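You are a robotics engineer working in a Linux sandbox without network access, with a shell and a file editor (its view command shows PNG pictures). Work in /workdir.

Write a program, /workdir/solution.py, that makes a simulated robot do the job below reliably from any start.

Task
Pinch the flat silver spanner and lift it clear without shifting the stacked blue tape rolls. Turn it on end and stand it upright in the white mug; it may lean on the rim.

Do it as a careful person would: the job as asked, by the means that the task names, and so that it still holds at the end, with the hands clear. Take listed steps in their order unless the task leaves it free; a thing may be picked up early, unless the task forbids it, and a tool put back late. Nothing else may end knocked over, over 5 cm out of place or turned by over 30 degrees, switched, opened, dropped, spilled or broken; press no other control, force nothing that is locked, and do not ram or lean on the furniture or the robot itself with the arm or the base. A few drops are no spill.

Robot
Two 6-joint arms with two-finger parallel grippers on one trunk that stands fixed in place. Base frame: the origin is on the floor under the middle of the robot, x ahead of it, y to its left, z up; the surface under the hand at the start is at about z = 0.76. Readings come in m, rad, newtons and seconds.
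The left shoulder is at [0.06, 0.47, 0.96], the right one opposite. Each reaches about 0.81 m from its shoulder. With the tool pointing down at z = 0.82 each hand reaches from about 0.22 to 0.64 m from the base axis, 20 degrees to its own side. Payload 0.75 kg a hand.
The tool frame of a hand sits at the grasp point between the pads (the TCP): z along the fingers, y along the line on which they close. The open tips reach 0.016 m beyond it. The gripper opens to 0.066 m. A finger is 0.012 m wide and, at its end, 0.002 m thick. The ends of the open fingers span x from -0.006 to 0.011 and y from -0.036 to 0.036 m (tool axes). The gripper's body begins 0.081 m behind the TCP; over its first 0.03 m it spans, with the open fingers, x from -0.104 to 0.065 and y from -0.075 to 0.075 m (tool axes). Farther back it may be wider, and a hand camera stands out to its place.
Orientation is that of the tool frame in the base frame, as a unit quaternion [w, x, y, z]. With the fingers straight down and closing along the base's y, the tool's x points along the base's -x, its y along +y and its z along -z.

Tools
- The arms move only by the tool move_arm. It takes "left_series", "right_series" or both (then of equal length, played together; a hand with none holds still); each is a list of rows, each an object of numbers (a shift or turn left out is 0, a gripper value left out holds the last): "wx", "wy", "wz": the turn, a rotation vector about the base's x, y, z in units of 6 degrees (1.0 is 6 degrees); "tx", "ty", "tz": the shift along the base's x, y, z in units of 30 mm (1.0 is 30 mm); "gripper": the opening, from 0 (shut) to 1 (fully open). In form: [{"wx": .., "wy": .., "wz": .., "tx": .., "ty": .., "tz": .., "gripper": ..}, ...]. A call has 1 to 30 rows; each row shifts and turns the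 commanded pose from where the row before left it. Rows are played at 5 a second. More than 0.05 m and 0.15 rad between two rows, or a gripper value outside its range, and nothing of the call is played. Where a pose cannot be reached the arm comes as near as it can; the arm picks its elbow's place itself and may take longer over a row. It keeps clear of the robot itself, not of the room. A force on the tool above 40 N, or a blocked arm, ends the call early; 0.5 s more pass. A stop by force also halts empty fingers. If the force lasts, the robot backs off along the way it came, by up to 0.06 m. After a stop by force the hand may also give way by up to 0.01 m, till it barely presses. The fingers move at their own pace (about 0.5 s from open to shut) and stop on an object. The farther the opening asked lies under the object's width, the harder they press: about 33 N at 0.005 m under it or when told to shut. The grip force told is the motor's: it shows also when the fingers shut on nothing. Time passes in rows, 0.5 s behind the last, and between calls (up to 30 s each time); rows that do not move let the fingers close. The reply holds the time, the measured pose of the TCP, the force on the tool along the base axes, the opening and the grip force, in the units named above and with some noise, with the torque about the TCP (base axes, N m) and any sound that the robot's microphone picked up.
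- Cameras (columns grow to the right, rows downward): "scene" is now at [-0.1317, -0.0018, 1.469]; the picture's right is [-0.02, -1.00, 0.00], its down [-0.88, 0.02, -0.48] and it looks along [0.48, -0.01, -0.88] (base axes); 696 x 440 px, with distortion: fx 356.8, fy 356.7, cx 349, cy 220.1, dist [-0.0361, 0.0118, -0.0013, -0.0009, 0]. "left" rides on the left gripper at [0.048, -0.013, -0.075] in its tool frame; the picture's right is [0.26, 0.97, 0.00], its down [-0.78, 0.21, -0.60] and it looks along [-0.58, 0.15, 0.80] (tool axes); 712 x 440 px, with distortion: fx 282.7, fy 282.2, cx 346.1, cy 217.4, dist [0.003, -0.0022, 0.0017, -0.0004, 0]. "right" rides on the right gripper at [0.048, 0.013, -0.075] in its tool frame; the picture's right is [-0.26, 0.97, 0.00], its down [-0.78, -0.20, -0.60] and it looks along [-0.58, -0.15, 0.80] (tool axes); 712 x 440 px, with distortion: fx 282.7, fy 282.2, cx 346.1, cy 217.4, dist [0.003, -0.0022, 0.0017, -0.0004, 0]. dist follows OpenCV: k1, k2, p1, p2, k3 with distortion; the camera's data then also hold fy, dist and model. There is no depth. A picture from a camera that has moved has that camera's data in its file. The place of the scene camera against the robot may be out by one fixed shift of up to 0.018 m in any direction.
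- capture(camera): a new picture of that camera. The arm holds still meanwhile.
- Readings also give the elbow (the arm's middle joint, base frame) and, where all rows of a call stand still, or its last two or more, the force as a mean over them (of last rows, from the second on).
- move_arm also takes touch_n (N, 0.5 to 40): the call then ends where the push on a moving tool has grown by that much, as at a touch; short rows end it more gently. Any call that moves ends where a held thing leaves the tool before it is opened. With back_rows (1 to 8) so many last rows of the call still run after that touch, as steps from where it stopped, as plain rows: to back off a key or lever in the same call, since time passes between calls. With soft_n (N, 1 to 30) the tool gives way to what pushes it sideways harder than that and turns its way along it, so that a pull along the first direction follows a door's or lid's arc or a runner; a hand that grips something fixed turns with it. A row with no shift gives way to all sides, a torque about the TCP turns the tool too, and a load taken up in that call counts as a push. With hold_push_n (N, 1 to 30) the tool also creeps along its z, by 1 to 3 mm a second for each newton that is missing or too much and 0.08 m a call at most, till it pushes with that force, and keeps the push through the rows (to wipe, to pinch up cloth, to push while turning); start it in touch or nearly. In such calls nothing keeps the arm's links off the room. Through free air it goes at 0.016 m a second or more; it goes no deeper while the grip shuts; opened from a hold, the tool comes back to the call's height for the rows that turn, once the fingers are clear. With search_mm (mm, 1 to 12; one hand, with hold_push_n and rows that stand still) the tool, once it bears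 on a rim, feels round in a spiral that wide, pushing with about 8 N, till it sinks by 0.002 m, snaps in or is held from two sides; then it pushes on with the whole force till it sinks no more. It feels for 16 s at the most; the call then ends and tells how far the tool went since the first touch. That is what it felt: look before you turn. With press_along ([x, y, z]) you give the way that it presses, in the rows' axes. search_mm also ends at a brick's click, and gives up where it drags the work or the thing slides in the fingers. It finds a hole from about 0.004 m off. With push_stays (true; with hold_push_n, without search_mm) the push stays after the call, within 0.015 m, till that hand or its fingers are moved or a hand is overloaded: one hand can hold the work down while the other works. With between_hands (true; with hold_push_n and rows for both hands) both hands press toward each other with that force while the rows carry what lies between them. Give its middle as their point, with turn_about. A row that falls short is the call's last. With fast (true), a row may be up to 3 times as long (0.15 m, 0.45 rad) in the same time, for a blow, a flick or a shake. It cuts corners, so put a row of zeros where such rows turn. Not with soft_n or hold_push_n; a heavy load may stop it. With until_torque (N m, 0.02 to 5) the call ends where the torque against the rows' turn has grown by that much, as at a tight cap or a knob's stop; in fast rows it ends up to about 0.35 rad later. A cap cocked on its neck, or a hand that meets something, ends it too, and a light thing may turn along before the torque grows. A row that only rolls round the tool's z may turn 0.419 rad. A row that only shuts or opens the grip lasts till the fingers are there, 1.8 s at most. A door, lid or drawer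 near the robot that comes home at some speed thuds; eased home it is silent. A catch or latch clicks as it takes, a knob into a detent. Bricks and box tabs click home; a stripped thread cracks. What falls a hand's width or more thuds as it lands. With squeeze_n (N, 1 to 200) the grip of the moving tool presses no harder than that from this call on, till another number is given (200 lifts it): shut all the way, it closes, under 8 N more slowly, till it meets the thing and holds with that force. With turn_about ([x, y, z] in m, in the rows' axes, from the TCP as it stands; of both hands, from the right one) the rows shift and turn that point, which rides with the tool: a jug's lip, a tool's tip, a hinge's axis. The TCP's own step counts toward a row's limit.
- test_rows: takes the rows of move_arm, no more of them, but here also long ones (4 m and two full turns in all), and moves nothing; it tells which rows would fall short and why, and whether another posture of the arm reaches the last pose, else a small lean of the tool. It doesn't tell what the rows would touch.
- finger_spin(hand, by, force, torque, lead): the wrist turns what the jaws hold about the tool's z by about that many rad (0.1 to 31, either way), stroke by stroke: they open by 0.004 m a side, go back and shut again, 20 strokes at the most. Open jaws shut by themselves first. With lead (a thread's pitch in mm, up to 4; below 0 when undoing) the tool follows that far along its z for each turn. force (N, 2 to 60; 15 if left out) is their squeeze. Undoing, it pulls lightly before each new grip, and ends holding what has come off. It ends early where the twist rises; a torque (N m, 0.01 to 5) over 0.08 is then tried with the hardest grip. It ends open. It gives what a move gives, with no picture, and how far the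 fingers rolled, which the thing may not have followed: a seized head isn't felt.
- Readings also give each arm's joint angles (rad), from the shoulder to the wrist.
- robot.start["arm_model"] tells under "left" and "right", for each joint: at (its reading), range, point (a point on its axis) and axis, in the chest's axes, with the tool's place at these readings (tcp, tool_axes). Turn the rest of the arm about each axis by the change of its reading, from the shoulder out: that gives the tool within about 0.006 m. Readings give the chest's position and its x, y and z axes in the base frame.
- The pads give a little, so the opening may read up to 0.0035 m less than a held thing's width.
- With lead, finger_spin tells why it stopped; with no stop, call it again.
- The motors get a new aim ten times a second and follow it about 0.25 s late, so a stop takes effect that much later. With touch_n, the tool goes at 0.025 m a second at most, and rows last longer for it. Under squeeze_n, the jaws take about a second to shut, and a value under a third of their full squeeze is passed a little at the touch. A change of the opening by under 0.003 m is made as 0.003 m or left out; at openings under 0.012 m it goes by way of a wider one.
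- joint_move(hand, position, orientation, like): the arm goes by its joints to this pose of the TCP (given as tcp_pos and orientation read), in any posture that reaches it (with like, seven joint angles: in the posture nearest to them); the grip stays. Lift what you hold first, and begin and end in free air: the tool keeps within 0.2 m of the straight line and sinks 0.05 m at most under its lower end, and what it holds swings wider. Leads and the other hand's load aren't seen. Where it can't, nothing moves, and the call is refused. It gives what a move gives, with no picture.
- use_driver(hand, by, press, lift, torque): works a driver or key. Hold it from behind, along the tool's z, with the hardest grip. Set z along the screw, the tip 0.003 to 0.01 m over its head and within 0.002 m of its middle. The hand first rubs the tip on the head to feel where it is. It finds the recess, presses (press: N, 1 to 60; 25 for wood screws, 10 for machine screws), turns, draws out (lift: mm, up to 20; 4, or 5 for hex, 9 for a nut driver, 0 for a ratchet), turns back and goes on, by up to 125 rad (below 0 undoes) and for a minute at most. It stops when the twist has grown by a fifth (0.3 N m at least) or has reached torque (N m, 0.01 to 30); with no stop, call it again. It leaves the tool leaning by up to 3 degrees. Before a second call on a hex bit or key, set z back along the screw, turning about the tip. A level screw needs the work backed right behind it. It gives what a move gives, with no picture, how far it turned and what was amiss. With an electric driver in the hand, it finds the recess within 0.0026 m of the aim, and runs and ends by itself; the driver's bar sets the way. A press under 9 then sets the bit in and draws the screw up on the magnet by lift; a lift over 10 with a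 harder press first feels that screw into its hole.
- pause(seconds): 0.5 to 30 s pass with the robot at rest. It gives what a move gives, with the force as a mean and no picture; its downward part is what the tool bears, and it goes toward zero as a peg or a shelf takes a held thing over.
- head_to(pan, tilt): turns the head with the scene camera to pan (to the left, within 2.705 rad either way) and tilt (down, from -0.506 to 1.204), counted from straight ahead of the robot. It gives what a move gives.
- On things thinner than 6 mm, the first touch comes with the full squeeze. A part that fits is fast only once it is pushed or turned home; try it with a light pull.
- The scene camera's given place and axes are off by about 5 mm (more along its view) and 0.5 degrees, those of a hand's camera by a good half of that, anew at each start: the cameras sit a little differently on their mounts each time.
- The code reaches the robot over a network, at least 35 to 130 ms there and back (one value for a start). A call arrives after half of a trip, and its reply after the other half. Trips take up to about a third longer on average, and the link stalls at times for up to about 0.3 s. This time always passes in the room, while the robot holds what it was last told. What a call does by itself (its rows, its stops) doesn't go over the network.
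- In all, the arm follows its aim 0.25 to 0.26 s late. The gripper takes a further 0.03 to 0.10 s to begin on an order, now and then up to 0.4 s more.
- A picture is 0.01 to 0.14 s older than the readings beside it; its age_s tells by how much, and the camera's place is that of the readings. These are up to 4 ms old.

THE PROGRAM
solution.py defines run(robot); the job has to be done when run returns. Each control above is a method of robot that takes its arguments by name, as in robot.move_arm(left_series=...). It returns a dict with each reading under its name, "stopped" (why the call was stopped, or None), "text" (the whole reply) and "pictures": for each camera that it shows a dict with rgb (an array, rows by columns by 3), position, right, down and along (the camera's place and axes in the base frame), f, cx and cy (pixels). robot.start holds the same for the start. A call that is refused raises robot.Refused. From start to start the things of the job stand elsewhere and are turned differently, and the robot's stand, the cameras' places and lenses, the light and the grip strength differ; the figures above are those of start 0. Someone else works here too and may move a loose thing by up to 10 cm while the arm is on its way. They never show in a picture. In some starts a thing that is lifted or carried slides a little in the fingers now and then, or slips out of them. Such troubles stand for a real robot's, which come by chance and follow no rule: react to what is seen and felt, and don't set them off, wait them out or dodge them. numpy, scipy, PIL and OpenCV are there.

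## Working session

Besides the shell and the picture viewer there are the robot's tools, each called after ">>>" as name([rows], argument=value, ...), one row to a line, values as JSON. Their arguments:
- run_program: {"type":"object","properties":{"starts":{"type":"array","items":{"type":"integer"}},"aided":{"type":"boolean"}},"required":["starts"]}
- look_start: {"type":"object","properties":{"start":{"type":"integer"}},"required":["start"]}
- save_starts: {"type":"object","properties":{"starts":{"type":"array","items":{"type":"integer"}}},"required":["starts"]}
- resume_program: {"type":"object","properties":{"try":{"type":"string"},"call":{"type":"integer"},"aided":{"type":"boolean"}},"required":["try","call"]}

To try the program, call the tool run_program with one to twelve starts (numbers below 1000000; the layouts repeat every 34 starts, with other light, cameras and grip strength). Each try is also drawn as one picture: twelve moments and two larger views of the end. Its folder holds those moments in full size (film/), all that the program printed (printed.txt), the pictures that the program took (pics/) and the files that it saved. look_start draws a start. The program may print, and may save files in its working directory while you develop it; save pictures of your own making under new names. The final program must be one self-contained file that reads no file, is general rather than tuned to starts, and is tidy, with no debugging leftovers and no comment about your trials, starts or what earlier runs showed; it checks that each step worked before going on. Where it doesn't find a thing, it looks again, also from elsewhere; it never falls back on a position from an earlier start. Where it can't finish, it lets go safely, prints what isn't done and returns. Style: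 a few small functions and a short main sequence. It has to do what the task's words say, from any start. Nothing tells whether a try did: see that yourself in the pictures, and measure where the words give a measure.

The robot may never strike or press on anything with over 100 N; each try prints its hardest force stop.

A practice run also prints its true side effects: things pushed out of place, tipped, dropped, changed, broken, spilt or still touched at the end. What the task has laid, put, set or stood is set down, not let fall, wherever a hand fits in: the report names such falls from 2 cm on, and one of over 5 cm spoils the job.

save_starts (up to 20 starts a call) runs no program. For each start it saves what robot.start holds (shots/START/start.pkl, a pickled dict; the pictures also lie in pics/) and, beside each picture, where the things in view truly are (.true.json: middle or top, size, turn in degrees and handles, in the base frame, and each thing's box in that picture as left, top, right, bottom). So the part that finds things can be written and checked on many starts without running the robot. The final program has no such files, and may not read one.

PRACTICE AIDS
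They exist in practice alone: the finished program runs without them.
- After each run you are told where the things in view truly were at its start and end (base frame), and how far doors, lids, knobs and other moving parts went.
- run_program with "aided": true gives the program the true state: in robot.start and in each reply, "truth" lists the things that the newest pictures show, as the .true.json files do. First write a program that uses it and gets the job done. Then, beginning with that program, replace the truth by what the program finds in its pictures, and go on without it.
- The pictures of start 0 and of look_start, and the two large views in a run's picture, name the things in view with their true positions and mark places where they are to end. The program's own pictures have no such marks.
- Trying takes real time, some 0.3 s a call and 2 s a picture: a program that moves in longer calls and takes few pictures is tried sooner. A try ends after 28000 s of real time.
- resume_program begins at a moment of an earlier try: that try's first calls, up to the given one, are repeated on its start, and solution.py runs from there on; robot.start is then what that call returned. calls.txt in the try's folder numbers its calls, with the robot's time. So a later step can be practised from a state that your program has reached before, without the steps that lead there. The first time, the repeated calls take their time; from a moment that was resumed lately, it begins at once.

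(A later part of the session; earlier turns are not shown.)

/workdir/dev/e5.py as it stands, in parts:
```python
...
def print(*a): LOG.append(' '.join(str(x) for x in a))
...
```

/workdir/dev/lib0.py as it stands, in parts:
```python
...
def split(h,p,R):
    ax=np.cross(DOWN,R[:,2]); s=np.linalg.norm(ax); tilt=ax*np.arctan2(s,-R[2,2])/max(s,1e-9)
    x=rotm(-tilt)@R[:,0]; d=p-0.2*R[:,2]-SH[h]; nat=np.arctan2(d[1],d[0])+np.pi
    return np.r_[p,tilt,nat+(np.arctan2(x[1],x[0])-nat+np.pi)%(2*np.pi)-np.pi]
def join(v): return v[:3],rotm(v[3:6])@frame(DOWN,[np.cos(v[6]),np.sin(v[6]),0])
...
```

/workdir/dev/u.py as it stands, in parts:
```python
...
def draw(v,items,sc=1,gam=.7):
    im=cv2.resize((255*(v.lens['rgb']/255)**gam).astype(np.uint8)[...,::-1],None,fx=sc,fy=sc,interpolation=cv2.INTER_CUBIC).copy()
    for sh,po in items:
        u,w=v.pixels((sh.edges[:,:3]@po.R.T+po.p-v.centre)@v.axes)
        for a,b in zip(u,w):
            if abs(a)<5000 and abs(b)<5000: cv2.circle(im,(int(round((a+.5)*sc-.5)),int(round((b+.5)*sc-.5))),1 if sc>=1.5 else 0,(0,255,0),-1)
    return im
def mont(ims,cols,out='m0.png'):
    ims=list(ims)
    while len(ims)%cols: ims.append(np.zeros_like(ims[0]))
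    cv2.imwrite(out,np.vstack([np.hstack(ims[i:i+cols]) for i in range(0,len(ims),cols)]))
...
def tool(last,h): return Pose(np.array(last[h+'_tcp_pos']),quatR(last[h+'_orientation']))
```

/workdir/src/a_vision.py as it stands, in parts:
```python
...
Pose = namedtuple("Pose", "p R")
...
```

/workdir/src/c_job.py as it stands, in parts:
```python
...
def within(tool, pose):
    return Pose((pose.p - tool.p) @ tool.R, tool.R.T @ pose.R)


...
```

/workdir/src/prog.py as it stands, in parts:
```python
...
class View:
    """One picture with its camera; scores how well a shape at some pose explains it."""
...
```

```bash
cd /workdir && cat src/b_arm.py && cat src/c_job.py
```

```text
# ---------------------------------------------------------------- arms

OPEN = 0.066
WRIST_BEHIND, WRIST_REACH = 0.2, 0.594
JOINTS = [0, 1, 3, 4, 5, 6]


class Rig:
    """The robot's controls and its latest readings."""

    def __init__(self, robot):
        self.robot, self.readings = robot, dict(robot.start)
        self.arms = [Arm(self, "left", 1), Arm(self, "right", -1)]

    def do(self, control, **arguments):
        try:
            reply = getattr(self.robot, control)(**arguments)
        except self.robot.Refused as refusal:
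            raise Setback(f"{control} was refused: {refusal}") from None
        self.readings.update(reply)
        return reply

    def picture(self, camera):
        return self.do("capture", camera=camera)["pictures"][camera]


class Arm:
    def __init__(self, rig, name, side):
        self.rig, self.name, self.side = rig, name, side
        model = {key: np.array(value) for key, value in rig.readings["arm_model"][name].items()}
        chest = np.array(rig.readings["chest position"])
        self.axes, self.points, self.zero = model["axis"][JOINTS], model["point"][JOINTS] + chest, model["at"][JOINTS]
        self.tool = Pose(model["tcp"] + chest, frame(model["tool_axes"][2], model["tool_axes"][0]))
        self.limits, self.shoulder = model["range"][JOINTS].T, self.points[1]
        self.home = Pose(np.array([0.26, side * 0.40, TABLE + 0.30]), frame(-UP, -X))
        self.camera_shift, self.camera_trust = np.zeros(3), 0.7

    @property
    def pose(self):
        w, *xyz = self.rig.readings[f"{self.name}_orientation"]
        return Pose(np.array(self.rig.readings[f"{self.name}_tcp_pos"]), Rotation.from_quat([*xyz, w]).as_matrix())

    @property
    def joints(self):
        return np.array(self.rig.readings[f"{self.name}_joint angles"])[JOINTS]

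    @property
    def width(self):
        return self.rig.readings[f"{self.name}_grip_width"]

    def forward(self, joints):
        """The tool's pose and its Jacobian."""
        R, t, axes, points = np.eye(3), np.zeros(3), [], []
        for axis, point, step in zip(self.axes, self.points, turn(self.axes * (joints - self.zero)[:, None])):
            axes.append(R @ axis)
            points.append(R @ point + t)
            t, R = t + R @ (point - step @ point), R @ step
        p = R @ self.tool.p + t
        return Pose(p, R @ self.tool.R), np.c_[np.cross(axes, p - np.array(points)), axes].T

    def solve(self, goal):
        """Joint angles for a pose, clear of the joints' stops and of a straight wrist; else None."""
        if np.linalg.norm(goal.p - WRIST_BEHIND * goal.R[:, 2] - self.shoulder) > WRIST_REACH:
            return None
        joints = self.zero.copy()
        for _ in range(60):
            now, jacobian = self.forward(joints)
            error = np.r_[goal.p - now.p, turn_between(now.R, goal.R)]
            if abs(error).max() < 1e-4:
                break
            step = np.linalg.solve(jacobian.T @ jacobian + 1e-5 * np.eye(6), jacobian.T @ error)
            joints += step / max(1, abs(step).max() / 0.4)
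        if joints[4] < 0:
            joints[3:] = joints[3] + np.pi, -joints[4], joints[5] + np.pi
        joints = (joints + np.pi) % (2 * np.pi) - np.pi
        inside = (joints > self.limits[0] + 0.12).all() and (joints < self.limits[1] - 0.12).all()
        return joints if abs(error).max() < 1e-3 and inside and joints[4] > 0.3 else None

    def reaches(self, *poses):
        """Whether the arm can pass through these poses without a flip of the wrist."""
        postures = [self.solve(pose) for pose in poses]
        return all(q is not None and abs(q - postures[0]).max() < 1.2 for q in postures)

    def play(self, steps, opening=None):
        """Send (shift, turn) steps as rows."""
        rows = [dict(zip(("tx", "ty", "tz", "wx", "wy", "wz"), map(float, [*shift / 0.03, *spin / (6 * DEG)])))
                for shift, spin in steps]
        if opening is not None:
            rows[0]["gripper"] = opening / OPEN
        for first in range(0, len(rows), 30):
            stopped = self.rig.do("move_arm", **{f"{self.name}_series": rows[first:first + 30]})["stopped"]
            if stopped:
                raise Setback(f"the {self.name} arm was stopped: {stopped}")

    def step(self, shift, spin=np.zeros(3), pace=0.02, opening=None):
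        count = int(max(np.linalg.norm(shift) / pace, np.linalg.norm(spin) / 0.1)) + 1
        self.play([(shift / count, spin / count)] * count, opening)

    def move(self, goal, slack=0.003, pace=0.02, tries=5):
        """Go straight to a pose, aiming anew until the soft joints have got there."""
        for _ in range(tries):
            shift, spin = goal.p - self.pose.p, turn_between(self.pose.R, goal.R)
            if np.linalg.norm(shift) < slack and np.linalg.norm(spin) < 10 * slack:
                return
            self.step(shift, spin, pace)

    def travel(self, goal, opening=None):
        """Go far, well above the table, by turning all joints evenly."""
        start, end = self.joints, self.solve(goal)
        if end is None:
            raise Setback(f"the {self.name} arm cannot reach {goal.p.round(2)}")
        for count in range(1, 120):
            path = [self.forward(q)[0] for q in np.linspace(start, end, count + 1)]
            steps = [(b.p - a.p, turn_between(a.R, b.R)) for a, b in zip(path, path[1:])]
            if all(np.linalg.norm(shift) < 0.03 and np.linalg.norm(spin) < 0.12 for shift, spin in steps):
                break
        self.play(steps, opening)
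        self.move(goal, slack=0.008)

    def rise(self, height):
        """Lift the hand straight up to a height above the table, as far as the arm reaches."""
        for z in np.arange(TABLE + height, self.pose.p[2] + 0.01, -0.02):
            if self.solve(Pose(np.r_[self.pose.p[:2], z], self.pose.R)) is not None:
                return self.step((z - self.pose.p[2]) * UP)

    def feel_down(self, most):
        """Sink in small steps until the hand no longer follows."""
        for _ in range(round(most / 0.003)):
            before = self.pose.p[2]
            self.step(-0.003 * UP)
            if before - self.pose.p[2] < 0.001:
                return

    def grip(self, opening):
        self.play([(np.zeros(3), np.zeros(3))] * 3, opening)

    def park(self):
        if np.linalg.norm(self.pose.p - self.home.p) > 0.03:
            self.rise(0.24)
            self.travel(self.home, OPEN)

    def look(self):
        """A view from the hand's camera, its place corrected by where the open fingertips show."""
        picture, tool = self.rig.picture(self.name), self.pose
        view = View(picture)
        if self.width > OPEN - 0.001:
            tips, match = fit(view, FINGERS, "dark", tool, [0.012, 0.012, 0.012, 0, 0, 0], pull=0.01)
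            if match > self.camera_trust:
                self.camera_shift, self.camera_trust = (tool.p - tips.p) @ tool.R, match
        view.centre += tool.R @ self.camera_shift
        return view


# ---------------------------------------------------------------- planning

PINCH = np.array([0.003, 0.0, 0.010])  # where the shank lies between the pads, in the tool frame
OFF_CENTRE = 0.015  # the pinch lies this far from the middle, toward the end that will be on top

# end: +1 if the jaw will be the foot, -1 if the ring; tilt: the hand's lean along the spanner.
Grip = namedtuple("Grip", "end tilt")
GRIPS = [Grip(end, tilt * DEG) for tilt in (20, 28, 36) for end in (-1, 1)]


def raised(pose, height):
    return Pose(pose.p + height * UP, pose.R)


def within(tool, pose):
    return Pose((pose.p - tool.p) @ tool.R, tool.R.T @ pose.R)


def pinch_pose(spanner, grip):
    """The tool's pose for pinching a lying spanner by its edges, the foot on the side that the camera sees."""
    footward, normal = grip.end * spanner.R[:, 0], spanner.R[:, 2]
    R = frame(np.sin(grip.tilt) * footward - np.cos(grip.tilt) * normal, -footward)
    return Pose(spanner.p - OFF_CENTRE * footward - R @ PINCH, R)


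def standing_pose(held, end, foot, heading, lean):
    """The tool's pose that puts the held spanner's foot at a point, its top leaning away along heading."""
    ahead, footward = np.array([np.cos(heading), np.sin(heading), 0]), end * held.R[:, 0]
    R = frame(-np.cos(lean) * UP - np.sin(lean) * ahead, np.cross(ahead, UP)) @ frame(footward, Y).T
    return Pose(foot - R @ (held.p + HALF_LENGTH * footward), R)


def way_in(arm, held, end, rim):
    """The tool's poses with the foot over the mug and on its floor, or None if out of reach."""
    outward = np.arctan2(*(rim - arm.shoulder)[1::-1])
    tilt = np.arcsin(end * held.R[2, 0])
    for lean, entry_lean in ((15, 15), (15, 5), (8, 0), (0, -8)):
        for swing in (28, 40, 16, -28, -16, 0):
            heading = outward + arm.side * swing * DEG
            entry = standing_pose(held, end, rim + 0.02 * UP, heading, entry_lean * DEG)
            floor = standing_pose(held, end, rim - MUG_DEPTH * UP, heading, max(lean * DEG, 31 * DEG - tilt))
            if tilt > 8 * DEG and arm.reaches(raised(entry, 0.03), entry, floor):
                return entry, floor


def choose(rig, spanner, rim):
    """An arm and a grip that reach the spanner, and if possible the way into the mug as well."""
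    nearest_first = sorted(rig.arms, key=lambda arm: np.linalg.norm(spanner.p - arm.shoulder))
    options = [(arm, grip, pinch_pose(spanner, grip)) for arm in nearest_first for grip in GRIPS]
    options = [(arm, grip, tool) for arm, grip, tool in options if arm.reaches(tool, raised(tool, 0.09))]
    for arm, grip, tool in options:
        way = way_in(arm, within(tool, spanner), grip.end, rim)
        if way:
            return arm, grip, way
    if not options:
        raise Setback("the spanner is out of reach")
    return *options[0][:2], None


# ---------------------------------------------------------------- finding things

def search_bench(view, shape, tint, height):
    middle, half = BENCH.mean(0), (BENCH[1] - BENCH[0]) / 2
    return fit(view, shape, tint, Pose(np.r_[middle, height], np.eye(3)), [*half, 0, 0, 0, 0], 16000, (2.5, 1.2), 0)


def find_mug(view):
    mug, match = search_bench(view, MUG, "white", MUG_RIM)
    if match < 0.75:
        raise Setback("the mug is not in view")
    return mug.p


def find_spanner(view):
    tape, match = search_bench(view, TAPE, "blue", TAPE_TOP)
    spanner, match = fit(view, SPANNER, "grey", raised(tape, 0.002), [0.04, 0.04, 0, 0, 0, np.pi], 12000, (2, 1), 0)
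    if match < 0.55:
        raise Setback("the spanner is not in view")
    return spanner, tape


def sight_mug(arm, rim, entry):
    """The rim's middle as this arm finds it in the posture in which it will set the spanner in."""
    arm.travel(raised(entry, 0.02), OPEN)
    mug, match = fit(arm.look(), MUG, "white", Pose(rim, np.eye(3)), [0.05, 0.05, 0.025, 0.1, 0.1, 0], 6000, (8, 4, 2, 1.2))
    if match < 0.6:
        raise Setback("the mug is not under the hand")
    return mug.p


def sight_spanner(arm, spanner, tape, doubt):
    """The poses of the spanner and of the tape under it, from the hand's camera."""
    view, blurs = arm.look(), (8, 4, 2, 1.2)
    seen, match = fit(view, TAPE, "blue", tape, [doubt, doubt, doubt * 0.6, doubt * 3, doubt * 3, 0], 6000, blurs)
    guess = Pose(seen.p + seen.R @ ((spanner.p - tape.p) @ tape.R), seen.R @ tape.R.T @ spanner.R)
    spanner, match = fit(view, SPANNER, "grey", guess, [doubt / 2, doubt / 2, 0, 0, 0, doubt * 5])
    if match < 0.55:
        raise Setback("the spanner is not under the hand")
    return spanner, seen


def check_held(arm, held):
    """The spanner's pose in the tool frame, as it shows between the fingers now."""
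    if arm.width < 0.007:
        raise Setback("the spanner has slipped from the pinch")
    view, tool = arm.look(), arm.pose
    seen, match = fit(view, SPANNER, None, Pose(tool.p + tool.R @ held.p, tool.R @ held.R),
                      [0.015, 0.002, 0.012, 0.08, 0.6, 0.1], 6000, pull=0.04)
    if match < 0.27:
        raise Setback("the spanner has swung round in the pinch")
    return within(tool, seen)


# ---------------------------------------------------------------- the steps

def pinch(arm, spanner, tape, grip):
    """Straddle the shank, correcting by eye on the way down, shut and lift. Returns the held pose."""
    arm.travel(raised(pinch_pose(spanner, grip), 0.09), OPEN)
    spanner, tape = sight_spanner(arm, spanner, tape, 0.05)
    arm.grip(0.036)
    for height, slack in ((0.04, 0.008), (0.018, 0.002), (0.0, 0.003)):
        for _ in range(3):
            arm.move(raised(pinch_pose(spanner, grip), height), slack * 0.7, pace=0.012, tries=4 if height else 2)
            spanner, tape = sight_spanner(arm, spanner, tape, 0.015)
            miss = np.linalg.norm(raised(pinch_pose(spanner, grip), height).p - arm.pose.p)
            if miss < slack:
                break
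        if miss > slack + 0.004:
            raise Setback("the fingers did not get round the spanner")
    lying = within(arm.pose, spanner)
    arm.grip(0.0)
    arm.step(0.05 * UP, pace=0.012)
    flat = np.array([1, 0, 1])
    return Pose(lying.p * flat, frame(lying.R[:, 2] * flat, lying.R[:, 0] * flat))


def stand_in_mug(arm, held, end, rim):
    """Turn the spanner on end, lower it to the mug's floor and let go."""
    seen = check_held(arm, held)
    arm.rise(0.2)
    arm.travel(raised(way_in(arm, seen, end, rim)[0], 0.03))
    seen = check_held(arm, held)
    entry, floor = way_in(arm, seen, end, rim)
    arm.move(entry)
    check_held(arm, held)
    arm.move(raised(floor, 0.06), pace=0.01, tries=2)
    check_held(arm, held)
    arm.move(raised(floor, 0.004), pace=0.01, tries=2)
    check_held(arm, held)
    arm.feel_down(0.012)
    arm.grip(0.028)
    arm.step(-0.07 * floor.R[:, 2] + 0.03 * UP)
    arm.step(0.04 * UP, opening=OPEN)
    arm.look()


def run(robot):
    rig = Rig(robot)
    rig.do("head_to", pan=0.0, tilt=0.9)
    for arm in rig.arms:
        arm.park()
    view = View(rig.picture("scene"))
    rim, (spanner, tape) = find_mug(view), find_spanner(view)
    arm, grip, way = choose(rig, spanner, rim)
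    rim = sight_mug(arm, rim, way[0])
    held = pinch(arm, spanner, tape, grip)
    stand_in_mug(arm, held, grip.end, rim)
    arm.park()
    rig.picture("scene")
```

```bash
cd /workdir && cat dev/hook.py && cat dev/u.py && cat dev/t10.py
```

```text
# ---- development logging
import pickle as _pk, sys as _sys, traceback as _tb
_LOG=[]; _fit=fit; _run=run; _do=Rig.do; _DEV={}
def _who():
    f=_sys._getframe(2); n=[]
    while f:
        if f.f_globals is globals() and not f.f_code.co_name.startswith(('_','<')): n.append(f.f_code.co_name)
        f=f.f_back
    return '/'.join(n[::-1][2:])
def fit(view,shape,tint,guess,*a,**k):
    r=_fit(view,shape,tint,guess,*a,**k)
    name=[n for n,s in globals().items() if s is shape][0]
    _LOG.append(dict(kind='fit',who=_who(),shape=name,pic=view.lens,centre=view.centre.copy(),guess=tuple(guess),pose=tuple(r[0]),q=float(r[1]))); return r
def _do2(self,control,**a):
    if 'before' in _DEV: _DEV['before'](self,control,a,_who())
    r=_do(self,control,**a); _LOG.append(dict(kind=control,who=_who(),args=a,reply=r))
    if control=='capture' and a['camera']!='scene' and 'truth' in r and _DEV.get('truth',1):
        _LOG.append(dict(kind='capture',who='truth',args=dict(camera='scene'),reply=self.robot.capture(camera='scene')))
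    return r
Rig.do=_do2
def run(robot):
    _LOG.append(dict(kind='start',who='',args={},reply=dict(robot.start)))
    try: _run(robot)
    except Exception as e: print('CRASH',_tb.format_exc()[-400:])
    _pk.dump(_LOG,open('log.pkl','wb'))
import sys,pickle,json,time,glob
sys.path.insert(0,'/workdir/src')
from prog import *
np.set_printoptions(precision=1,suppress=True,linewidth=200)
def quatR(q): return Rotation.from_quat([q[1],q[2],q[3],q[0]]).as_matrix()
def draw(v,items,sc=1,gam=.7):
    im=cv2.resize((255*(v.lens['rgb']/255)**gam).astype(np.uint8)[...,::-1],None,fx=sc,fy=sc,interpolation=cv2.INTER_CUBIC).copy()
    for sh,po in items:
        u,w=v.pixels((sh.edges[:,:3]@po.R.T+po.p-v.centre)@v.axes)
        for a,b in zip(u,w):
            if abs(a)<5000 and abs(b)<5000: cv2.circle(im,(int(round((a+.5)*sc-.5)),int(round((b+.5)*sc-.5))),1 if sc>=1.5 else 0,(0,255,0),-1)
    return im
def mont(ims,cols,out='m0.png'):
    ims=list(ims)
    while len(ims)%cols: ims.append(np.zeros_like(ims[0]))
    cv2.imwrite(out,np.vstack([np.hstack(ims[i:i+cols]) for i in range(0,len(ims),cols)]))
def logs(d):
    last={}
    for tag,r in pickle.load(open(d+'/log.pkl','rb')):
        last={**last,**r}; yield tag,r,last
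def tool(last,h): return Pose(np.array(last[h+'_tcp_pos']),quatR(last[h+'_orientation']))
from u import *
class R: start=pickle.load(open('shots/0/start.pkl','rb'))
rig=Rig(R)
for c in [(.38,.12),(.43,.12),(.43,.17),(.38,.17),(.38,.07),(.48,.12),(.48,.02),(.38,.22),(.38,.02),(.43,.07)]:
  for e in ((0,0),(.02,-.015),(.02,.015)):
    sp=Pose(np.r_[np.add(c,e),.812],frame(UP,-Y)); rim=np.r_[np.add(c,e)+[.02,-.22],MUG_RIM]; t=time.time()
    arm,grip,way=choose(rig,sp,rim); T=pinch_pose(sp,grip)
    print(c,arm.name,grip.end,round(grip.tilt/DEG),(arm.solve(T)/DEG).round().astype(int),way and [((arm.solve(w)/DEG).round().astype(int),round(np.arcsin(-w.R[2,2])/DEG)) for w in way][0],round(time.time()-t,1))
```

>>> run_program(starts=[5,9,6], aided=true)

```text
start 5: the program ran to its end; ended at 52 s after 47 calls; force stops 0; side effects: none; picture: runs/013_start5/film.png
truly, at the start (base frame, m): 14 mm spanner middle [0.38, 0.12, 0.812], turned -90.0 degrees; mug top [0.4, -0.1, 0.767], turned -90.0 degrees; mug middle [0.4, -0.118, 0.807], turned -90.0 degrees; masking tape middle [0.38, 0.12, 0.797], turned -90.0 degrees; masking tape middle [0.38, 0.12, 0.772], turned -90.0 degrees; test box switch middle [0.509, 0.1, 0.812], turned to -12.0 degrees (shut -12.0, open 12.0); black test button middle [0.54, 0.122, 0.812], slid to -0.0 (shut 0.0, open 0.002); red reset button middle [0.54, 0.083, 0.812], slid to -0.0 (shut 0.0, open 0.002); front test outlet middle [0.517, 0.033, 0.801], slid to -0.0 (shut 0.0, open 0.0); power strip cord middle [0.568, -0.18, 0.772]; twist tie middle [0.578, -0.187, 0.776]; cross screwdriver middle [0.5, 0.32, 0.775], turned -96.0 degrees; rear test outlet middle [0.571, 0.033, 0.801], slid to -0.0 (shut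 0.0, open 0.0); power strip switch middle [0.584, -0.332, 0.8], turned to -12.0 degrees (shut -12.0, open 12.0); steel washer middle [0.58, 0.22, 0.761], turned -33.0 degrees; number 4 strip outlet middle [0.56, -0.368, 0.789], slid to -0.0 (shut 0.0, open 0.0)
truly, at the end (base frame, m): 14 mm spanner middle [0.375, 0.12, 0.812], turned -89.0 degrees; mug top [0.4, -0.1, 0.767], turned -90.0 degrees; masking tape middle [0.38, 0.12, 0.797], turned -90.0 degrees; masking tape middle [0.38, 0.12, 0.772], turned -90.0 degrees; front test outlet middle [0.517, 0.033, 0.801], slid to -0.0 (shut 0.0, open 0.0); mug middle [0.4, -0.118, 0.807], turned -90.0 degrees; cross screwdriver middle [0.5, 0.32, 0.775], turned -96.0 degrees; steel nut middle [0.625, 0.25, 0.764], turned -33.0 degrees; power strip cord middle [0.568, -0.18, 0.772]; marker pen middle [0.58, 0.45, 0.769], turned -10.0 degrees; number 4 strip outlet middle [0.56, -0.368, 0.789], slid to -0.0 (shut 0.0, open 0.0); number 5 strip outlet middle [0.571, -0.439, 0.789], slid to -0.0 (shut 0.0, open 0.0); power strip switch middle [0.584, -0.332, 0.8], turned to -12.0 degrees (shut -12.0, open 12.0); lid middle [0.8, 0.16, 0.837], turned -90.0 degrees; frosted glass jar middle [0.8, 0.16, 0.797], turned -90.0 degrees; number 6 strip outlet middle [0.581, -0.51, 0.789], slid to -0.0 (shut 0.0, open 0.0)
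truly, parts that move: test box switch turns from -12 (shut) to 12 (open) degrees: -12 at the start, -12 to -12 on the way, -12 at the end; black test button slides from 0 (shut) to 2 (open) mm: -0 at the start, -0 to -0 on the way, -0 at the end; red reset button slides from 0 (shut) to 2 (open) mm: -0 at the start, -0 to -0 on the way, -0 at the end; front test outlet slides from 0 (shut) to 0 (open) mm: -0 at the start, -0 to -0 on the way, -0 at the end; rear test outlet slides from 0 (shut) to 0 (open) mm: -0 at the start, -0 to -0 on the way, -0 at the end; power strip switch turns from -12 (shut) to 12 (open) degrees: -12 at the start, -12 to -12 on the way, -12 at the end; number 4 strip outlet slides from 0 (shut) to 0 (open) mm: -0 at the start, -0 to -0 on the way, -0 at the end; number 5 strip outlet slides from 0 (shut) to 0 (open) mm: -0 at the start, -0 to -0 on the way, -0 at the end
CRASH line 297, in step
    self.play([(shift / count, spin / count)] * count, opening)
    ~~~~~~~~~^^^^^^^^^^^^^^^^^^^^^^^^^^^^^^^^^^^^^^^^^^^^^^^^^^
  File "solution.py", line 293, in play
    raise Setback(f"the {self.name} arm was stopped: {stopped}")
<run_path>.Setback: the left arm was stopped: stopped in row 5 (left hand): the held thing left the tool; the commanded pose is now the measured one

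start 9: the program ran to its end; ended at 91 s after 77 calls; force stops 0; side effects: none; picture: runs/013_start9/film.png
truly, at the start (base frame, m): 14 mm spanner middle [0.38, 0.12, 0.812], turned -90.0 degrees; mug top [0.4, -0.1, 0.767], turned -90.0 degrees; masking tape middle [0.38, 0.12, 0.797], turned -90.0 degrees; mug middle [0.4, -0.118, 0.807], turned -90.0 degrees; masking tape middle [0.38, 0.12, 0.772], turned -90.0 degrees; test box switch middle [0.509, 0.1, 0.812], turned to -12.0 degrees (shut -12.0, open 12.0); black test button middle [0.54, 0.122, 0.812], slid to -0.0 (shut 0.0, open 0.002); front test outlet middle [0.517, 0.033, 0.801], slid to -0.0 (shut 0.0, open 0.0); cross screwdriver middle [0.5, 0.32, 0.775], turned -96.0 degrees; rear test outlet middle [0.571, 0.033, 0.801], slid to -0.0 (shut 0.0, open 0.0); steel washer middle [0.58, 0.22, 0.761], turned -33.0 degrees; steel nut middle [0.6, 0.29, 0.764], turned -59.0 degrees; steel nut middle [0.625, 0.25, 0.764], turned -33.0 degrees; power strip cord middle [0.568, -0.18, 0.772]; twist tie middle [0.578, -0.187, 0.776]; steel washer middle [0.635, 0.32, 0.761], turned -81.0 degrees
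truly, at the end (base frame, m): 14 mm spanner middle [0.424, -0.105, 0.844], turned -16.0 degrees; mug top [0.4, -0.1, 0.767], turned -90.0 degrees; cross screwdriver middle [0.5, 0.32, 0.775], turned -96.0 degrees; masking tape middle [0.38, 0.12, 0.797], turned -90.0 degrees; number 4 strip outlet middle [0.56, -0.368, 0.789], slid to -0.0 (shut 0.0, open 0.0); number 5 strip outlet middle [0.571, -0.439, 0.789], slid to -0.0 (shut 0.0, open 0.0); mug middle [0.4, -0.118, 0.807], turned -90.0 degrees; masking tape middle [0.38, 0.12, 0.772], turned -90.0 degrees; power strip switch middle [0.585, -0.332, 0.8], turned to -12.0 degrees (shut -12.0, open 12.0); marker pen middle [0.58, 0.45, 0.769], turned -10.0 degrees; number 6 strip outlet middle [0.581, -0.509, 0.789], slid to -0.0 (shut 0.0, open 0.0); power strip middle [0.599, -0.431, 0.779], turned -82.0 degrees
truly, parts that move: test box switch turns from -12 (shut) to 12 (open) degrees: -12 at the start, -12 to -12 on the way, -12 at the end; black test button slides from 0 (shut) to 2 (open) mm: -0 at the start, -0 to -0 on the way, -0 at the end; front test outlet slides from 0 (shut) to 0 (open) mm: -0 at the start, -0 to -0 on the way, -0 at the end; rear test outlet slides from 0 (shut) to 0 (open) mm: -0 at the start, -0 to -0 on the way, -0 at the end; power strip switch turns from -12 (shut) to 12 (open) degrees: -12 at the start, -12 to -12 on the way, -12 at the end; number 4 strip outlet slides from 0 (shut) to 0 (open) mm: -0 at the start, -0 to -0 on the way, -0 at the end; number 1 strip outlet slides from 0 (shut) to 0 (open) mm: -0 at the start, -0 to -0 on the way, -0 at the end; number 5 strip outlet slides from 0 (shut) to 0 (open) mm: -0 at the start, -0 to -0 on the way, -0 at the end

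start 6: the program ran to its end; ended at 52 s after 43 calls; force stops 0; side effects: none; picture: runs/013_start6/film.png
truly, at the start (base frame, m): 14 mm spanner middle [0.43, 0.17, 0.812], turned -90.0 degrees; mug top [0.45, -0.05, 0.767], turned -90.0 degrees; masking tape middle [0.43, 0.17, 0.797], turned -90.0 degrees; masking tape middle [0.43, 0.17, 0.772], turned -90.0 degrees; mug middle [0.45, -0.068, 0.807], turned -90.0 degrees; test box switch middle [0.559, 0.15, 0.812], turned to -12.0 degrees (shut -12.0, open 12.0); black test button middle [0.59, 0.172, 0.812], slid to -0.0 (shut 0.0, open 0.002); red reset button middle [0.59, 0.133, 0.812], slid to -0.0 (shut 0.0, open 0.002); front test outlet middle [0.567, 0.083, 0.801], slid to -0.0 (shut 0.0, open 0.0); cross screwdriver middle [0.55, 0.37, 0.775], turned -96.0 degrees; rear test outlet middle [0.621, 0.083, 0.801], slid to -0.0 (shut 0.0, open 0.0); steel washer middle [0.63, 0.27, 0.761], turned -33.0 degrees; power strip cord middle [0.618, -0.13, 0.772]; twist tie middle [0.628, -0.137, 0.776]; steel nut middle [0.65, 0.34, 0.764], turned -59.0 degrees; steel nut middle [0.675, 0.3, 0.764], turned -33.0 degrees
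truly, at the end (base frame, m): 14 mm spanner middle [0.472, 0.143, 0.814], turned 155.0 degrees; test box switch middle [0.559, 0.15, 0.812], turned to -12.0 degrees (shut -12.0, open 12.0); front test outlet middle [0.567, 0.083, 0.801], slid to -0.0 (shut 0.0, open 0.0); masking tape middle [0.43, 0.17, 0.797], turned -91.0 degrees; mug middle [0.45, -0.068, 0.807], turned -90.0 degrees; masking tape middle [0.43, 0.17, 0.772], turned -91.0 degrees; rear test outlet middle [0.621, 0.083, 0.801], slid to -0.0 (shut 0.0, open 0.0); steel washer middle [0.63, 0.27, 0.761], turned -33.0 degrees; power strip cord middle [0.618, -0.13, 0.772]; steel nut middle [0.675, 0.3, 0.764], turned -33.0 degrees; cross screwdriver middle [0.55, 0.37, 0.775], turned -96.0 degrees; steel nut middle [0.65, 0.34, 0.764], turned -59.0 degrees; steel washer middle [0.685, 0.37, 0.761], turned -81.0 degrees; power strip plug middle [0.664, -0.24, 0.776], turned 104.0 degrees; power strip switch middle [0.634, -0.282, 0.8], turned to -12.0 degrees (shut -12.0, open 12.0); frosted glass jar middle [0.85, 0.21, 0.797], turned -90.0 degrees
truly, parts that move: test box switch turns from -12 (shut) to 12 (open) degrees: -12 at the start, -12 to -12 on the way, -12 at the end; black test button slides from 0 (shut) to 2 (open) mm: -0 at the start, -0 to -0 on the way, -0 at the end; red reset button slides from 0 (shut) to 2 (open) mm: -0 at the start, -0 to -0 on the way, -0 at the end; front test outlet slides from 0 (shut) to 0 (open) mm: -0 at the start, -0 to -0 on the way, -0 at the end; rear test outlet slides from 0 (shut) to 0 (open) mm: -0 at the start, -0 to -0 on the way, -0 at the end; power strip switch turns from -12 (shut) to 12 (open) degrees: -12 at the start, -12 to -12 on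 the way, -12 at the end; number 4 strip outlet slides from 0 (shut) to 0 (open) mm: -0 at the start, -0 to -0 on the way, -0 at the end; number 1 strip outlet slides from 0 (shut) to 0 (open) mm: -0 at the start, -0 to -0 on the way, -0 at the end
CRASH ^^^^^^^^^^^^^^^^^^^^^^^^^^^^^^^^^^^^^^^^^^
  File "solution.py", line 317, in travel
    self.play(steps, opening)
    ~~~~~~~~~^^^^^^^^^^^^^^^^
  File "solution.py", line 293, in play
    raise Setback(f"the {self.name} arm was stopped: {stopped}")
<run_path>.Setback: the left arm was stopped: stopped in row 18 (left hand): the held thing left the tool; the commanded pose is now the measured one
```

```bash
cd /workdir && ls runs | tail -5 && cat > dev/L.py <<'EOF'
"""log helpers + text summary:  python3 dev/L.py RUN [from] [to]"""
from u import *
import os
def load(d):
    if not os.path.isdir(d): d=sorted(glob.glob('/workdir/runs/'+d+'*'))[-1]
    L=pickle.load(open(d+'/log.pkl','rb')); last={}
    for e in L:
        if 'reply' in e: last={**last,**e['reply']}
        e['last']=last
    return L
def true(e,name):
    for t in e['reply'].get('truth',[]):
        if name in json.dumps(t)[:80]: return t
def hand(e):
    a=e.get('args',{})
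    return 'left' if 'left_series' in a else 'right' if 'right_series' in a else None
if __name__=='__main__':
    L=load(sys.argv[1]); a=int(sys.argv[2]) if len(sys.argv)>2 else 0; b=int(sys.argv[3]) if len(sys.argv)>3 else 9999
    h='left'
    for i,e in enumerate(L):
        h=hand(e) or h
        if not a<=i<=b: continue
        who='/'.join(e['who'].split('/')[-2:])
        if e['kind']=='move_arm':
            T=tool(e['last'],h); r=e['reply']
            print(i,'%.0fs'%r['time'],'/'.join(e['who'].split('/')[-3:-1]),h[0],len(e['args'][h+'_series']),(T.p*1000).round().astype(int),'w%.1f'%(r[h+'_grip_width']*1000),'F',np.round(r[h+'_wrist_force']).astype(int),(r['stopped'] or '')[:60])
        elif e['kind']=='fit':
            T=tool(e['last'],h); P=Pose(*e['pose']); w=within(T,P)
            print(i,'  fit',e['shape'],'q%.2f'%e['q'],(P.p*1000).round().astype(int),'tool',w.p*1000,'axis',(w.R[:,0]*100).round().astype(int) if e['shape']=='SPANNER' else '')
EOF
cd dev && OMP_NUM_THREADS=1 python3 L.py 013_start5; python3 - <<'EOF'
from L import *
L=load('013_start5')
print(json.dumps(L[0]['reply']['truth'][:2])[:900])
EOF
```

```text
012_start8
012_start9
013_start5
013_start6
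013_start9
2 4s park/travel l 10 [ 264  397 1064] w66.0 F [10 -4  5] 
3 7s park/travel r 11 [ 263 -399 1064] w66.0 F [10  5  5] 
5   fit MUG q1.07 [402 -85 855] tool [-138.6  311.2  212.1] axis 
6   fit TAPE q1.09 [380 134 810] tool [-116.8  529.8  259.8] axis 
7   fit SPANNER q0.63 [379 136 812] tool [-115.8  531.3  257.8] axis [  -3 -100   -1]
8 14s sight_mug/travel l 30 [ 430  -51 1002] w66.0 F [-10  20  -4] 
9 15s sight_mug/travel l 2 [416 -90 990] w66.0 F [-9 22 -3] 
10 16s move/step l 1 [416 -96 997] w66.0 F [-3  8 -1] 
13   fit FINGERS q0.93 [416 -96 993] tool [-3.9 -0.4  1.6] axis 
14   fit MUG q1.00 [ 401 -110  864] tool [-111.3   21.1   71.5] axis 
15 23s pinch/travel l 30 [414  58 931] w66.0 F [-2  4  1] 
16 27s pinch/travel l 15 [377 119 910] w66.0 F [ 12 -17  -1] 
19   fit FINGERS q1.04 [377 125 909] tool [-4.8  0.4  2.1] axis 
20   fit TAPE q1.14 [394 122 812] tool [ 31.3 -19.8  92.1] axis 
21   fit SPANNER q1.06 [394 126 814] tool [ 27.2 -19.8  91.4] axis [ 94   9 -33]
22 29s pinch/grip l 3 [377 120 910] w36.0 F [ 12 -17  -1] 
23 30s move/step l 5 [394 110 883] w36.0 F [ 4 -5  6] 
24 31s move/step l 2 [392 111 862] w36.0 F [-2  3  4] 
27   fit TAPE q0.97 [390 116 812] tool [13.6  6.7 48. ] axis 
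28   fit SPANNER q1.02 [388 118 814] tool [11.1  7.9 46.7] axis [ 95   3 -31]
29 33s move/step l 1 [384 103 861] w36.0 F [-12  21   0] 
32   fit TAPE q0.90 [390 115 813] tool [ 7.4 -0.6 48.3] axis 
33   fit SPANNER q1.01 [389 117 815] tool [ 4.8  0.  47.1] axis [ 94  -1 -34]
34 34s move/step l 2 [386 102 843] w36.0 F [-12  17   2] 
35 35s move/step l 1 [388 100 842] w36.0 F [-14  19   1] 
38   fit TAPE q0.77 [388 114 813] tool [-1.6  3.2 32.4] axis 
39   fit SPANNER q0.99 [387 116 815] tool [-4.6  4.3 31.4] axis [ 94   1 -35]
40 37s move/step l 1 [388  99 841] w36.0 F [ 7 -9  3] 
41 37s move/step l 1 [385 102 835] w36.0 F [ 11 -16   0] 
42 38s move/step l 1 [383 104 835] w36.0 F [-3  6 -6] 
43 39s move/step l 1 [384 100 840] w36.0 F [ 0  0 -6] 
46   fit TAPE q0.77 [388 114 813] tool [-1.6 -0.5 30.5] axis 
47   fit SPANNER q0.97 [387 117 815] tool [-4.9  0.5 29.6] axis [ 94   0 -35]
48 40s move/step l 1 [384  99 844] w36.0 F [ 6 -7 -5] 
49 41s move/step l 1 [385  98 845] w36.0 F [  7 -13  -4] 
50 42s move/step l 1 [385  98 845] w36.0 F [ 11 -17  -4] 
51 43s move/step l 1 [384 101 843] w36.0 F [ 14 -22  -4] 
54   fit TAPE q0.79 [388 114 813] tool [-0.3 -0.8 32. ] axis 
55   fit SPANNER q0.97 [387 116 815] tool [-3.3  0.3 31. ] axis [ 94   0 -34]
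56 44s move/step l 2 [387  99 840] w36.0 F [-1  1  3] 
57 46s move/step l 2 [386 100 829] w36.0 F [ 0 -1  5] 
60   fit TAPE q0.64 [387 113 813] tool [-6.3  2.2 19.6] axis 
61   fit SPANNER q0.95 [386 115 815] tool [-8.8  3.2 18.3] axis [ 94   0 -33]
62 47s move/step l 1 [385 101 821] w36.0 F [-10  18   1] 
63 48s move/step l 1 [383 100 823] w36.0 F [1 2 2] 
66   fit TAPE q0.61 [386 113 813] tool [-7.9 -1.6 14.1] axis 
67   fit SPANNER q0.95 [385 114 815] tool [-10.   -0.4  12.7] axis [ 94   1 -35]
68 50s pinch/grip l 3 [382  99 823] w14.3 F [-8 11  2] 
69 52s pinch/step l 5 [380 101 856] w0.0 F [-1  2  0] stopped in row 5 (left hand): the held thing left the tool; 
[{"name": "14 mm spanner", "centre": [0.38, 0.12, 0.812], "size": [0.184, 0.032, 0.01], "yaw": -90.0, "tilt": 2, "foot_top_z": [0.807, 0.818], "handles": [[0.379, 0.119, 0.812]]}, {"name": "mug", "top": [0.4, -0.1, 0.767], "size": [0.051, 0.051], "yaw": -90.0}]
```

View /workdir/runs/013_start6/film.png

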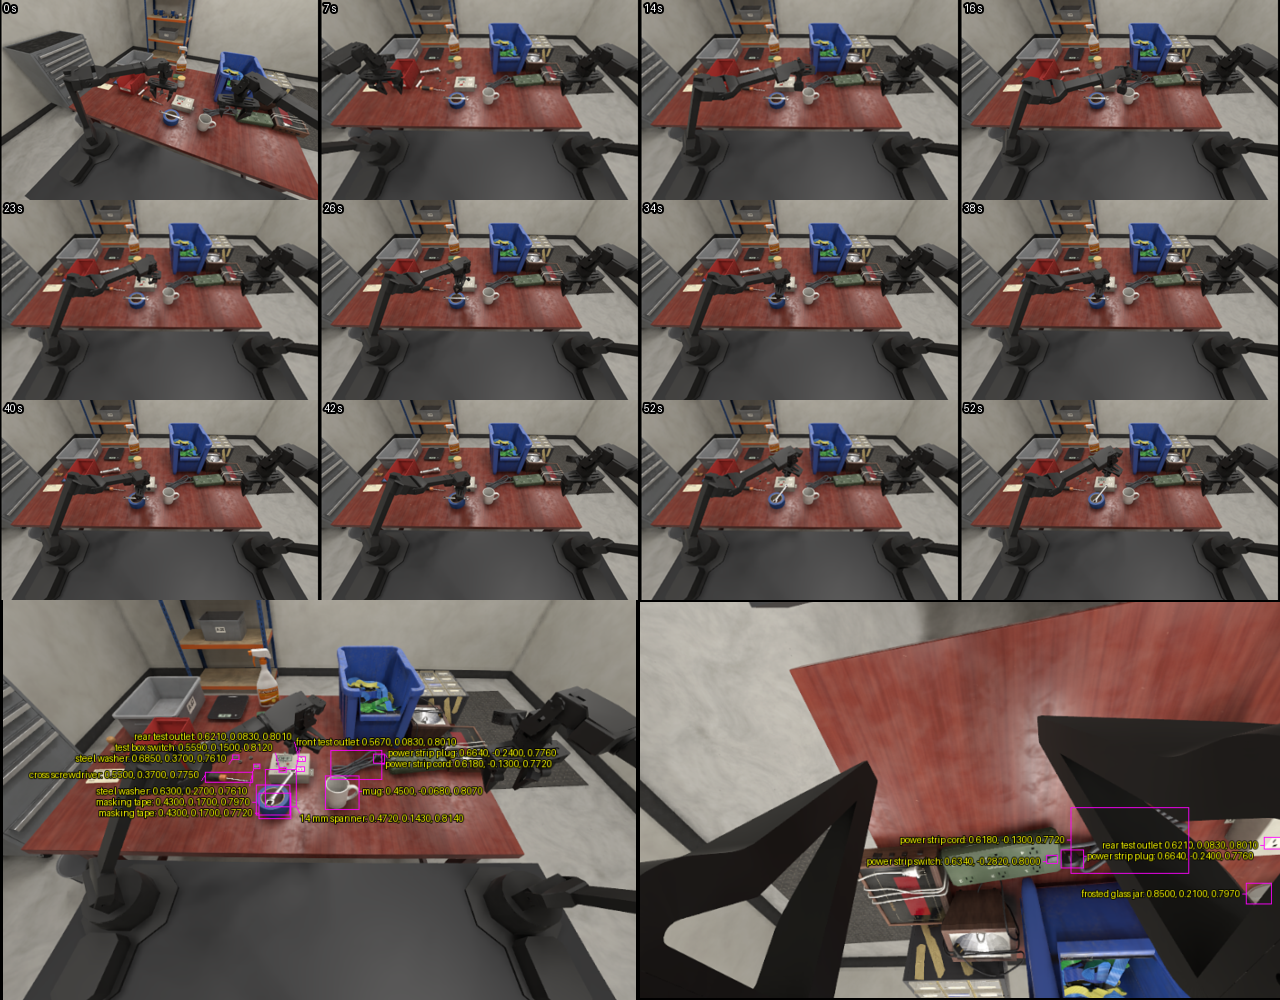

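```bash
cd /workdir/dev && OMP_NUM_THREADS=1 python3 L.py 013_start6 40; echo; OMP_NUM_THREADS=1 python3 L.py 013_start9 55
```

```text
42   fit TAPE q0.75 [429 167 808] tool [-0.9 -1.5 32. ] axis 
43   fit SPANNER q0.92 [428 170 810] tool [-4.5 -0.8 31.2] axis [ 94  -1 -35]
44 39s move/step l 2 [431 151 837] w36.0 F [ 6 -7  2] 
45 40s move/step l 2 [429 153 828] w36.0 F [-7  7  2] 
48   fit TAPE q0.65 [429 168 808] tool [-7.4  1.1 23.6] axis 
49   fit SPANNER q0.94 [428 169 810] tool [-9.1  2.  22.1] axis [ 94   1 -33]
50 41s move/step l 1 [427 156 818] w36.0 F [-12  13   2] 
51 42s move/step l 1 [426 155 819] w36.0 F [-15  17   1] 
54   fit TAPE q0.59 [429 168 808] tool [-8.9 -1.8 14.4] axis 
55   fit SPANNER q0.89 [428 171 810] tool [-12.2  -0.8  13.5] axis [ 94   1 -35]
56 44s pinch/grip l 3 [427 154 819] w14.5 F [-15  16   1] 
57 45s pinch/step l 5 [424 156 848] w13.9 F [-3  3 -9] 
60   fit SPANNER q0.47 [425 168 832] tool [-5.3 -0.5 19.3] axis [ 92  -1 -39]
61 47s rise/step l 6 [426 151 960] w13.9 F [ -2   2 -10] 
62 52s stand_in_mug/travel l 30 [466  80 983] w0.0 F [-4  4 -2] stopped in row 18 (left hand): the held thing left the tool;

55   fit TAPE q0.66 [381 120 809] tool [-9.3 -0.8 20.7] axis 
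56   fit SPANNER q1.04 [380 123 811] tool [-11.8   0.2  19.5] axis [ 94   0 -33]
57 47s move/step l 1 [380 107 822] w36.0 F [ 3 -4  6] 
60   fit TAPE q0.66 [381 120 809] tool [-8.2 -0.  16.1] axis 
61   fit SPANNER q1.03 [380 123 811] tool [-11.2   1.   15. ] axis [ 94   0 -34]
62 49s pinch/grip l 3 [380 108 820] w14.3 F [-8 10  3] 
63 50s pinch/step l 5 [376 113 847] w14.3 F [ -2   4 -10] 
66   fit SPANNER q0.62 [376 128 838] tool [-10.6   0.4  13.4] axis [ 94   1 -33]
67 53s rise/step l 6 [379 106 962] w14.3 F [-3  4 -9] 
68 60s stand_in_mug/travel l 30 [439 -23 994] w13.9 F [-5 10 -1] 
69 63s stand_in_mug/travel l 14 [ 425 -101 1001] w13.9 F [ 14 -31   1] 
70 64s move/step l 1 [ 419 -101 1015] w13.9 F [ 11 -29   1] 
73   fit SPANNER q0.49 [ 424 -103 1003] tool [-7.2 -0.6 10.9] axis [ 92  -1 -40]
74 65s move/step l 2 [ 421  -98 1006] w13.9 F [-3  7  0] 
75 66s move/step l 2 [423 -98 975] w13.9 F [-12  27  -4] 
76 67s move/step l 1 [ 423 -102  980] w13.9 F [-10  26  -5] 
79   fit SPANNER q0.45 [ 428 -104  969] tool [-5.7 -0.8 11.6] axis [ 92   1 -38]
80 69s move/step l 5 [ 423 -103  938] w13.9 F [ 3 -6  5] 
81 70s move/step l 1 [ 422 -102  932] w13.9 F [ 2 -6  4] 
84   fit SPANNER q0.47 [ 425 -103  918] tool [-8.2 -0.9 11.2] axis [ 92  -1 -40]
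85 73s move/step l 6 [ 422 -100  876] w13.9 F [ 2 -5  4] 
88   fit SPANNER q0.56 [ 426 -101  864] tool [-6.6 -1.1 10.4] axis [ 92  -1 -40]
89 74s feel_down/step l 1 [422 -99 873] w13.9 F [ 3 -6  5] 
90 75s feel_down/step l 1 [ 422 -100  870] w13.9 F [ 1 -5  4] 
91 76s feel_down/step l 1 [422 -99 869] w13.9 F [1 1 6] 
92 76s feel_down/step l 1 [ 422 -100  868] w13.9 F [-3  9  7] 
93 78s stand_in_mug/grip l 3 [423 -99 866] w27.9 F [0 2 5] 
94 80s stand_in_mug/step l 5 [374 -74 916] w27.9 F [  8 -21  -5] 
95 81s stand_in_mug/step l 3 [372 -72 948] w66.0 F [ 0  4 -8] 
98   fit FINGERS q1.06 [372 -74 951] tool [ 2.7  1.8 -1.2] axis 
99 82s rise/step l 3 [ 373  -75 1000] w66.0 F [ -1   3 -10] 
100 89s park/travel l 30 [ 289  387 1093] w66.0 F [10 -5  6] 
101 90s park/travel l 2 [ 265  400 1093] w66.0 F [10 -5  6] 
102 91s move/step l 2 [ 258  401 1060] w66.0 F [10 -4  8] 
```

```bash
cd /workdir/dev && cat > V.py <<'EOF'
"""python3 V.py cols scale crop RUN:i,j,k RUN:...   draws fits / pictures; crop = x0,y0,x1,y1 or -"""
from L import *
import prog
cols=int(sys.argv[1]); sc=float(sys.argv[2]); crop=None if sys.argv[3]=='-' else [int(int(c)*sc) for c in sys.argv[3].split(',')]
ims=[]
for a in sys.argv[4:]:
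    d,idx=a.split(':'); L=load(d)
    for i in idx.split(','):
        raw=i.endswith('r'); e=L[int(i.rstrip('r'))]
        if e['kind']=='fit':
            v=View(e['pic']); v.centre=e['centre']; im=draw(v,[] if raw else [(getattr(prog,e['shape']),Pose(*e['pose']))],sc)
        else: im=draw(View(list(e['reply']['pictures'].values())[-1]),[],sc)
        im=im[:,:int(696*sc)]
        if crop: im=im[crop[1]:crop[3],crop[0]:crop[2]].copy()
        cv2.putText(im,'%s %s %s'%(d[-7:],i,'q%.2f'%e['q'] if 'q' in e else ''),(4,14),0,.5,(0,255,255),1); ims.append(im)
mont(ims,cols,'/workdir/m0.png')
EOF
OMP_NUM_THREADS=1 python3 V.py 3 1.3 200,100,520,400 013_start5:67 013_start6:55,60 013_start9:61,66,73
python3 - <<'EOF'
from L import *
for s in ('5','6','9'):
    L=load('013_start'+s)
    for i,e in enumerate(L):
        if e['who']=='truth' and i>50:
            t=true(e,'spanner'); T=tool(e['last'],'left')
            if t: print(s,i,t['centre'],t['yaw'],t['tilt'],t['foot_top_z'],'tcp',T.p*1000)
EOF
```

```text
5 53 [0.38, 0.12, 0.812] -90.0 2 [0.807, 0.818] tcp [383.9 101.3 842.6]
5 59 [0.38, 0.12, 0.812] -90.0 2 [0.807, 0.818] tcp [386.4  99.7 828.8]
5 65 [0.38, 0.12, 0.812] -90.0 2 [0.807, 0.818] tcp [382.8 100.  822.7]
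6 53 [0.43, 0.17, 0.812] -90.0 2 [0.807, 0.818] tcp [426.5 154.6 818.6]
6 59 [0.426, 0.172, 0.831] -89.0 2 [0.826, 0.837] tcp [424.3 156.5 848. ]
9 54 [0.38, 0.12, 0.812] -90.0 2 [0.807, 0.818] tcp [379.2 105.  825.8]
9 59 [0.38, 0.12, 0.812] -90.0 2 [0.807, 0.818] tcp [380.  107.2 821.6]
9 65 [0.376, 0.126, 0.84] -90.0 3 [0.831, 0.849] tcp [375.8 112.9 846.6]
9 72 [0.427, -0.105, 1.003] -8.0 78 [0.911, 1.095] tcp [ 419.1 -101.4 1015.1]
9 78 [0.43, -0.105, 0.968] -16.0 73 [0.878, 1.059] tcp [ 422.6 -101.7  980.4]
9 83 [0.428, -0.105, 0.919] -15.0 74 [0.828, 1.009] tcp [ 421.8 -101.9  931.7]
9 87 [0.429, -0.104, 0.864] -16.0 73 [0.773, 0.954] tcp [422.  -99.6 876.1]
9 97 [0.424, -0.105, 0.844] -16.0 54 [0.767, 0.922] tcp [372.2 -71.7 948. ]
```

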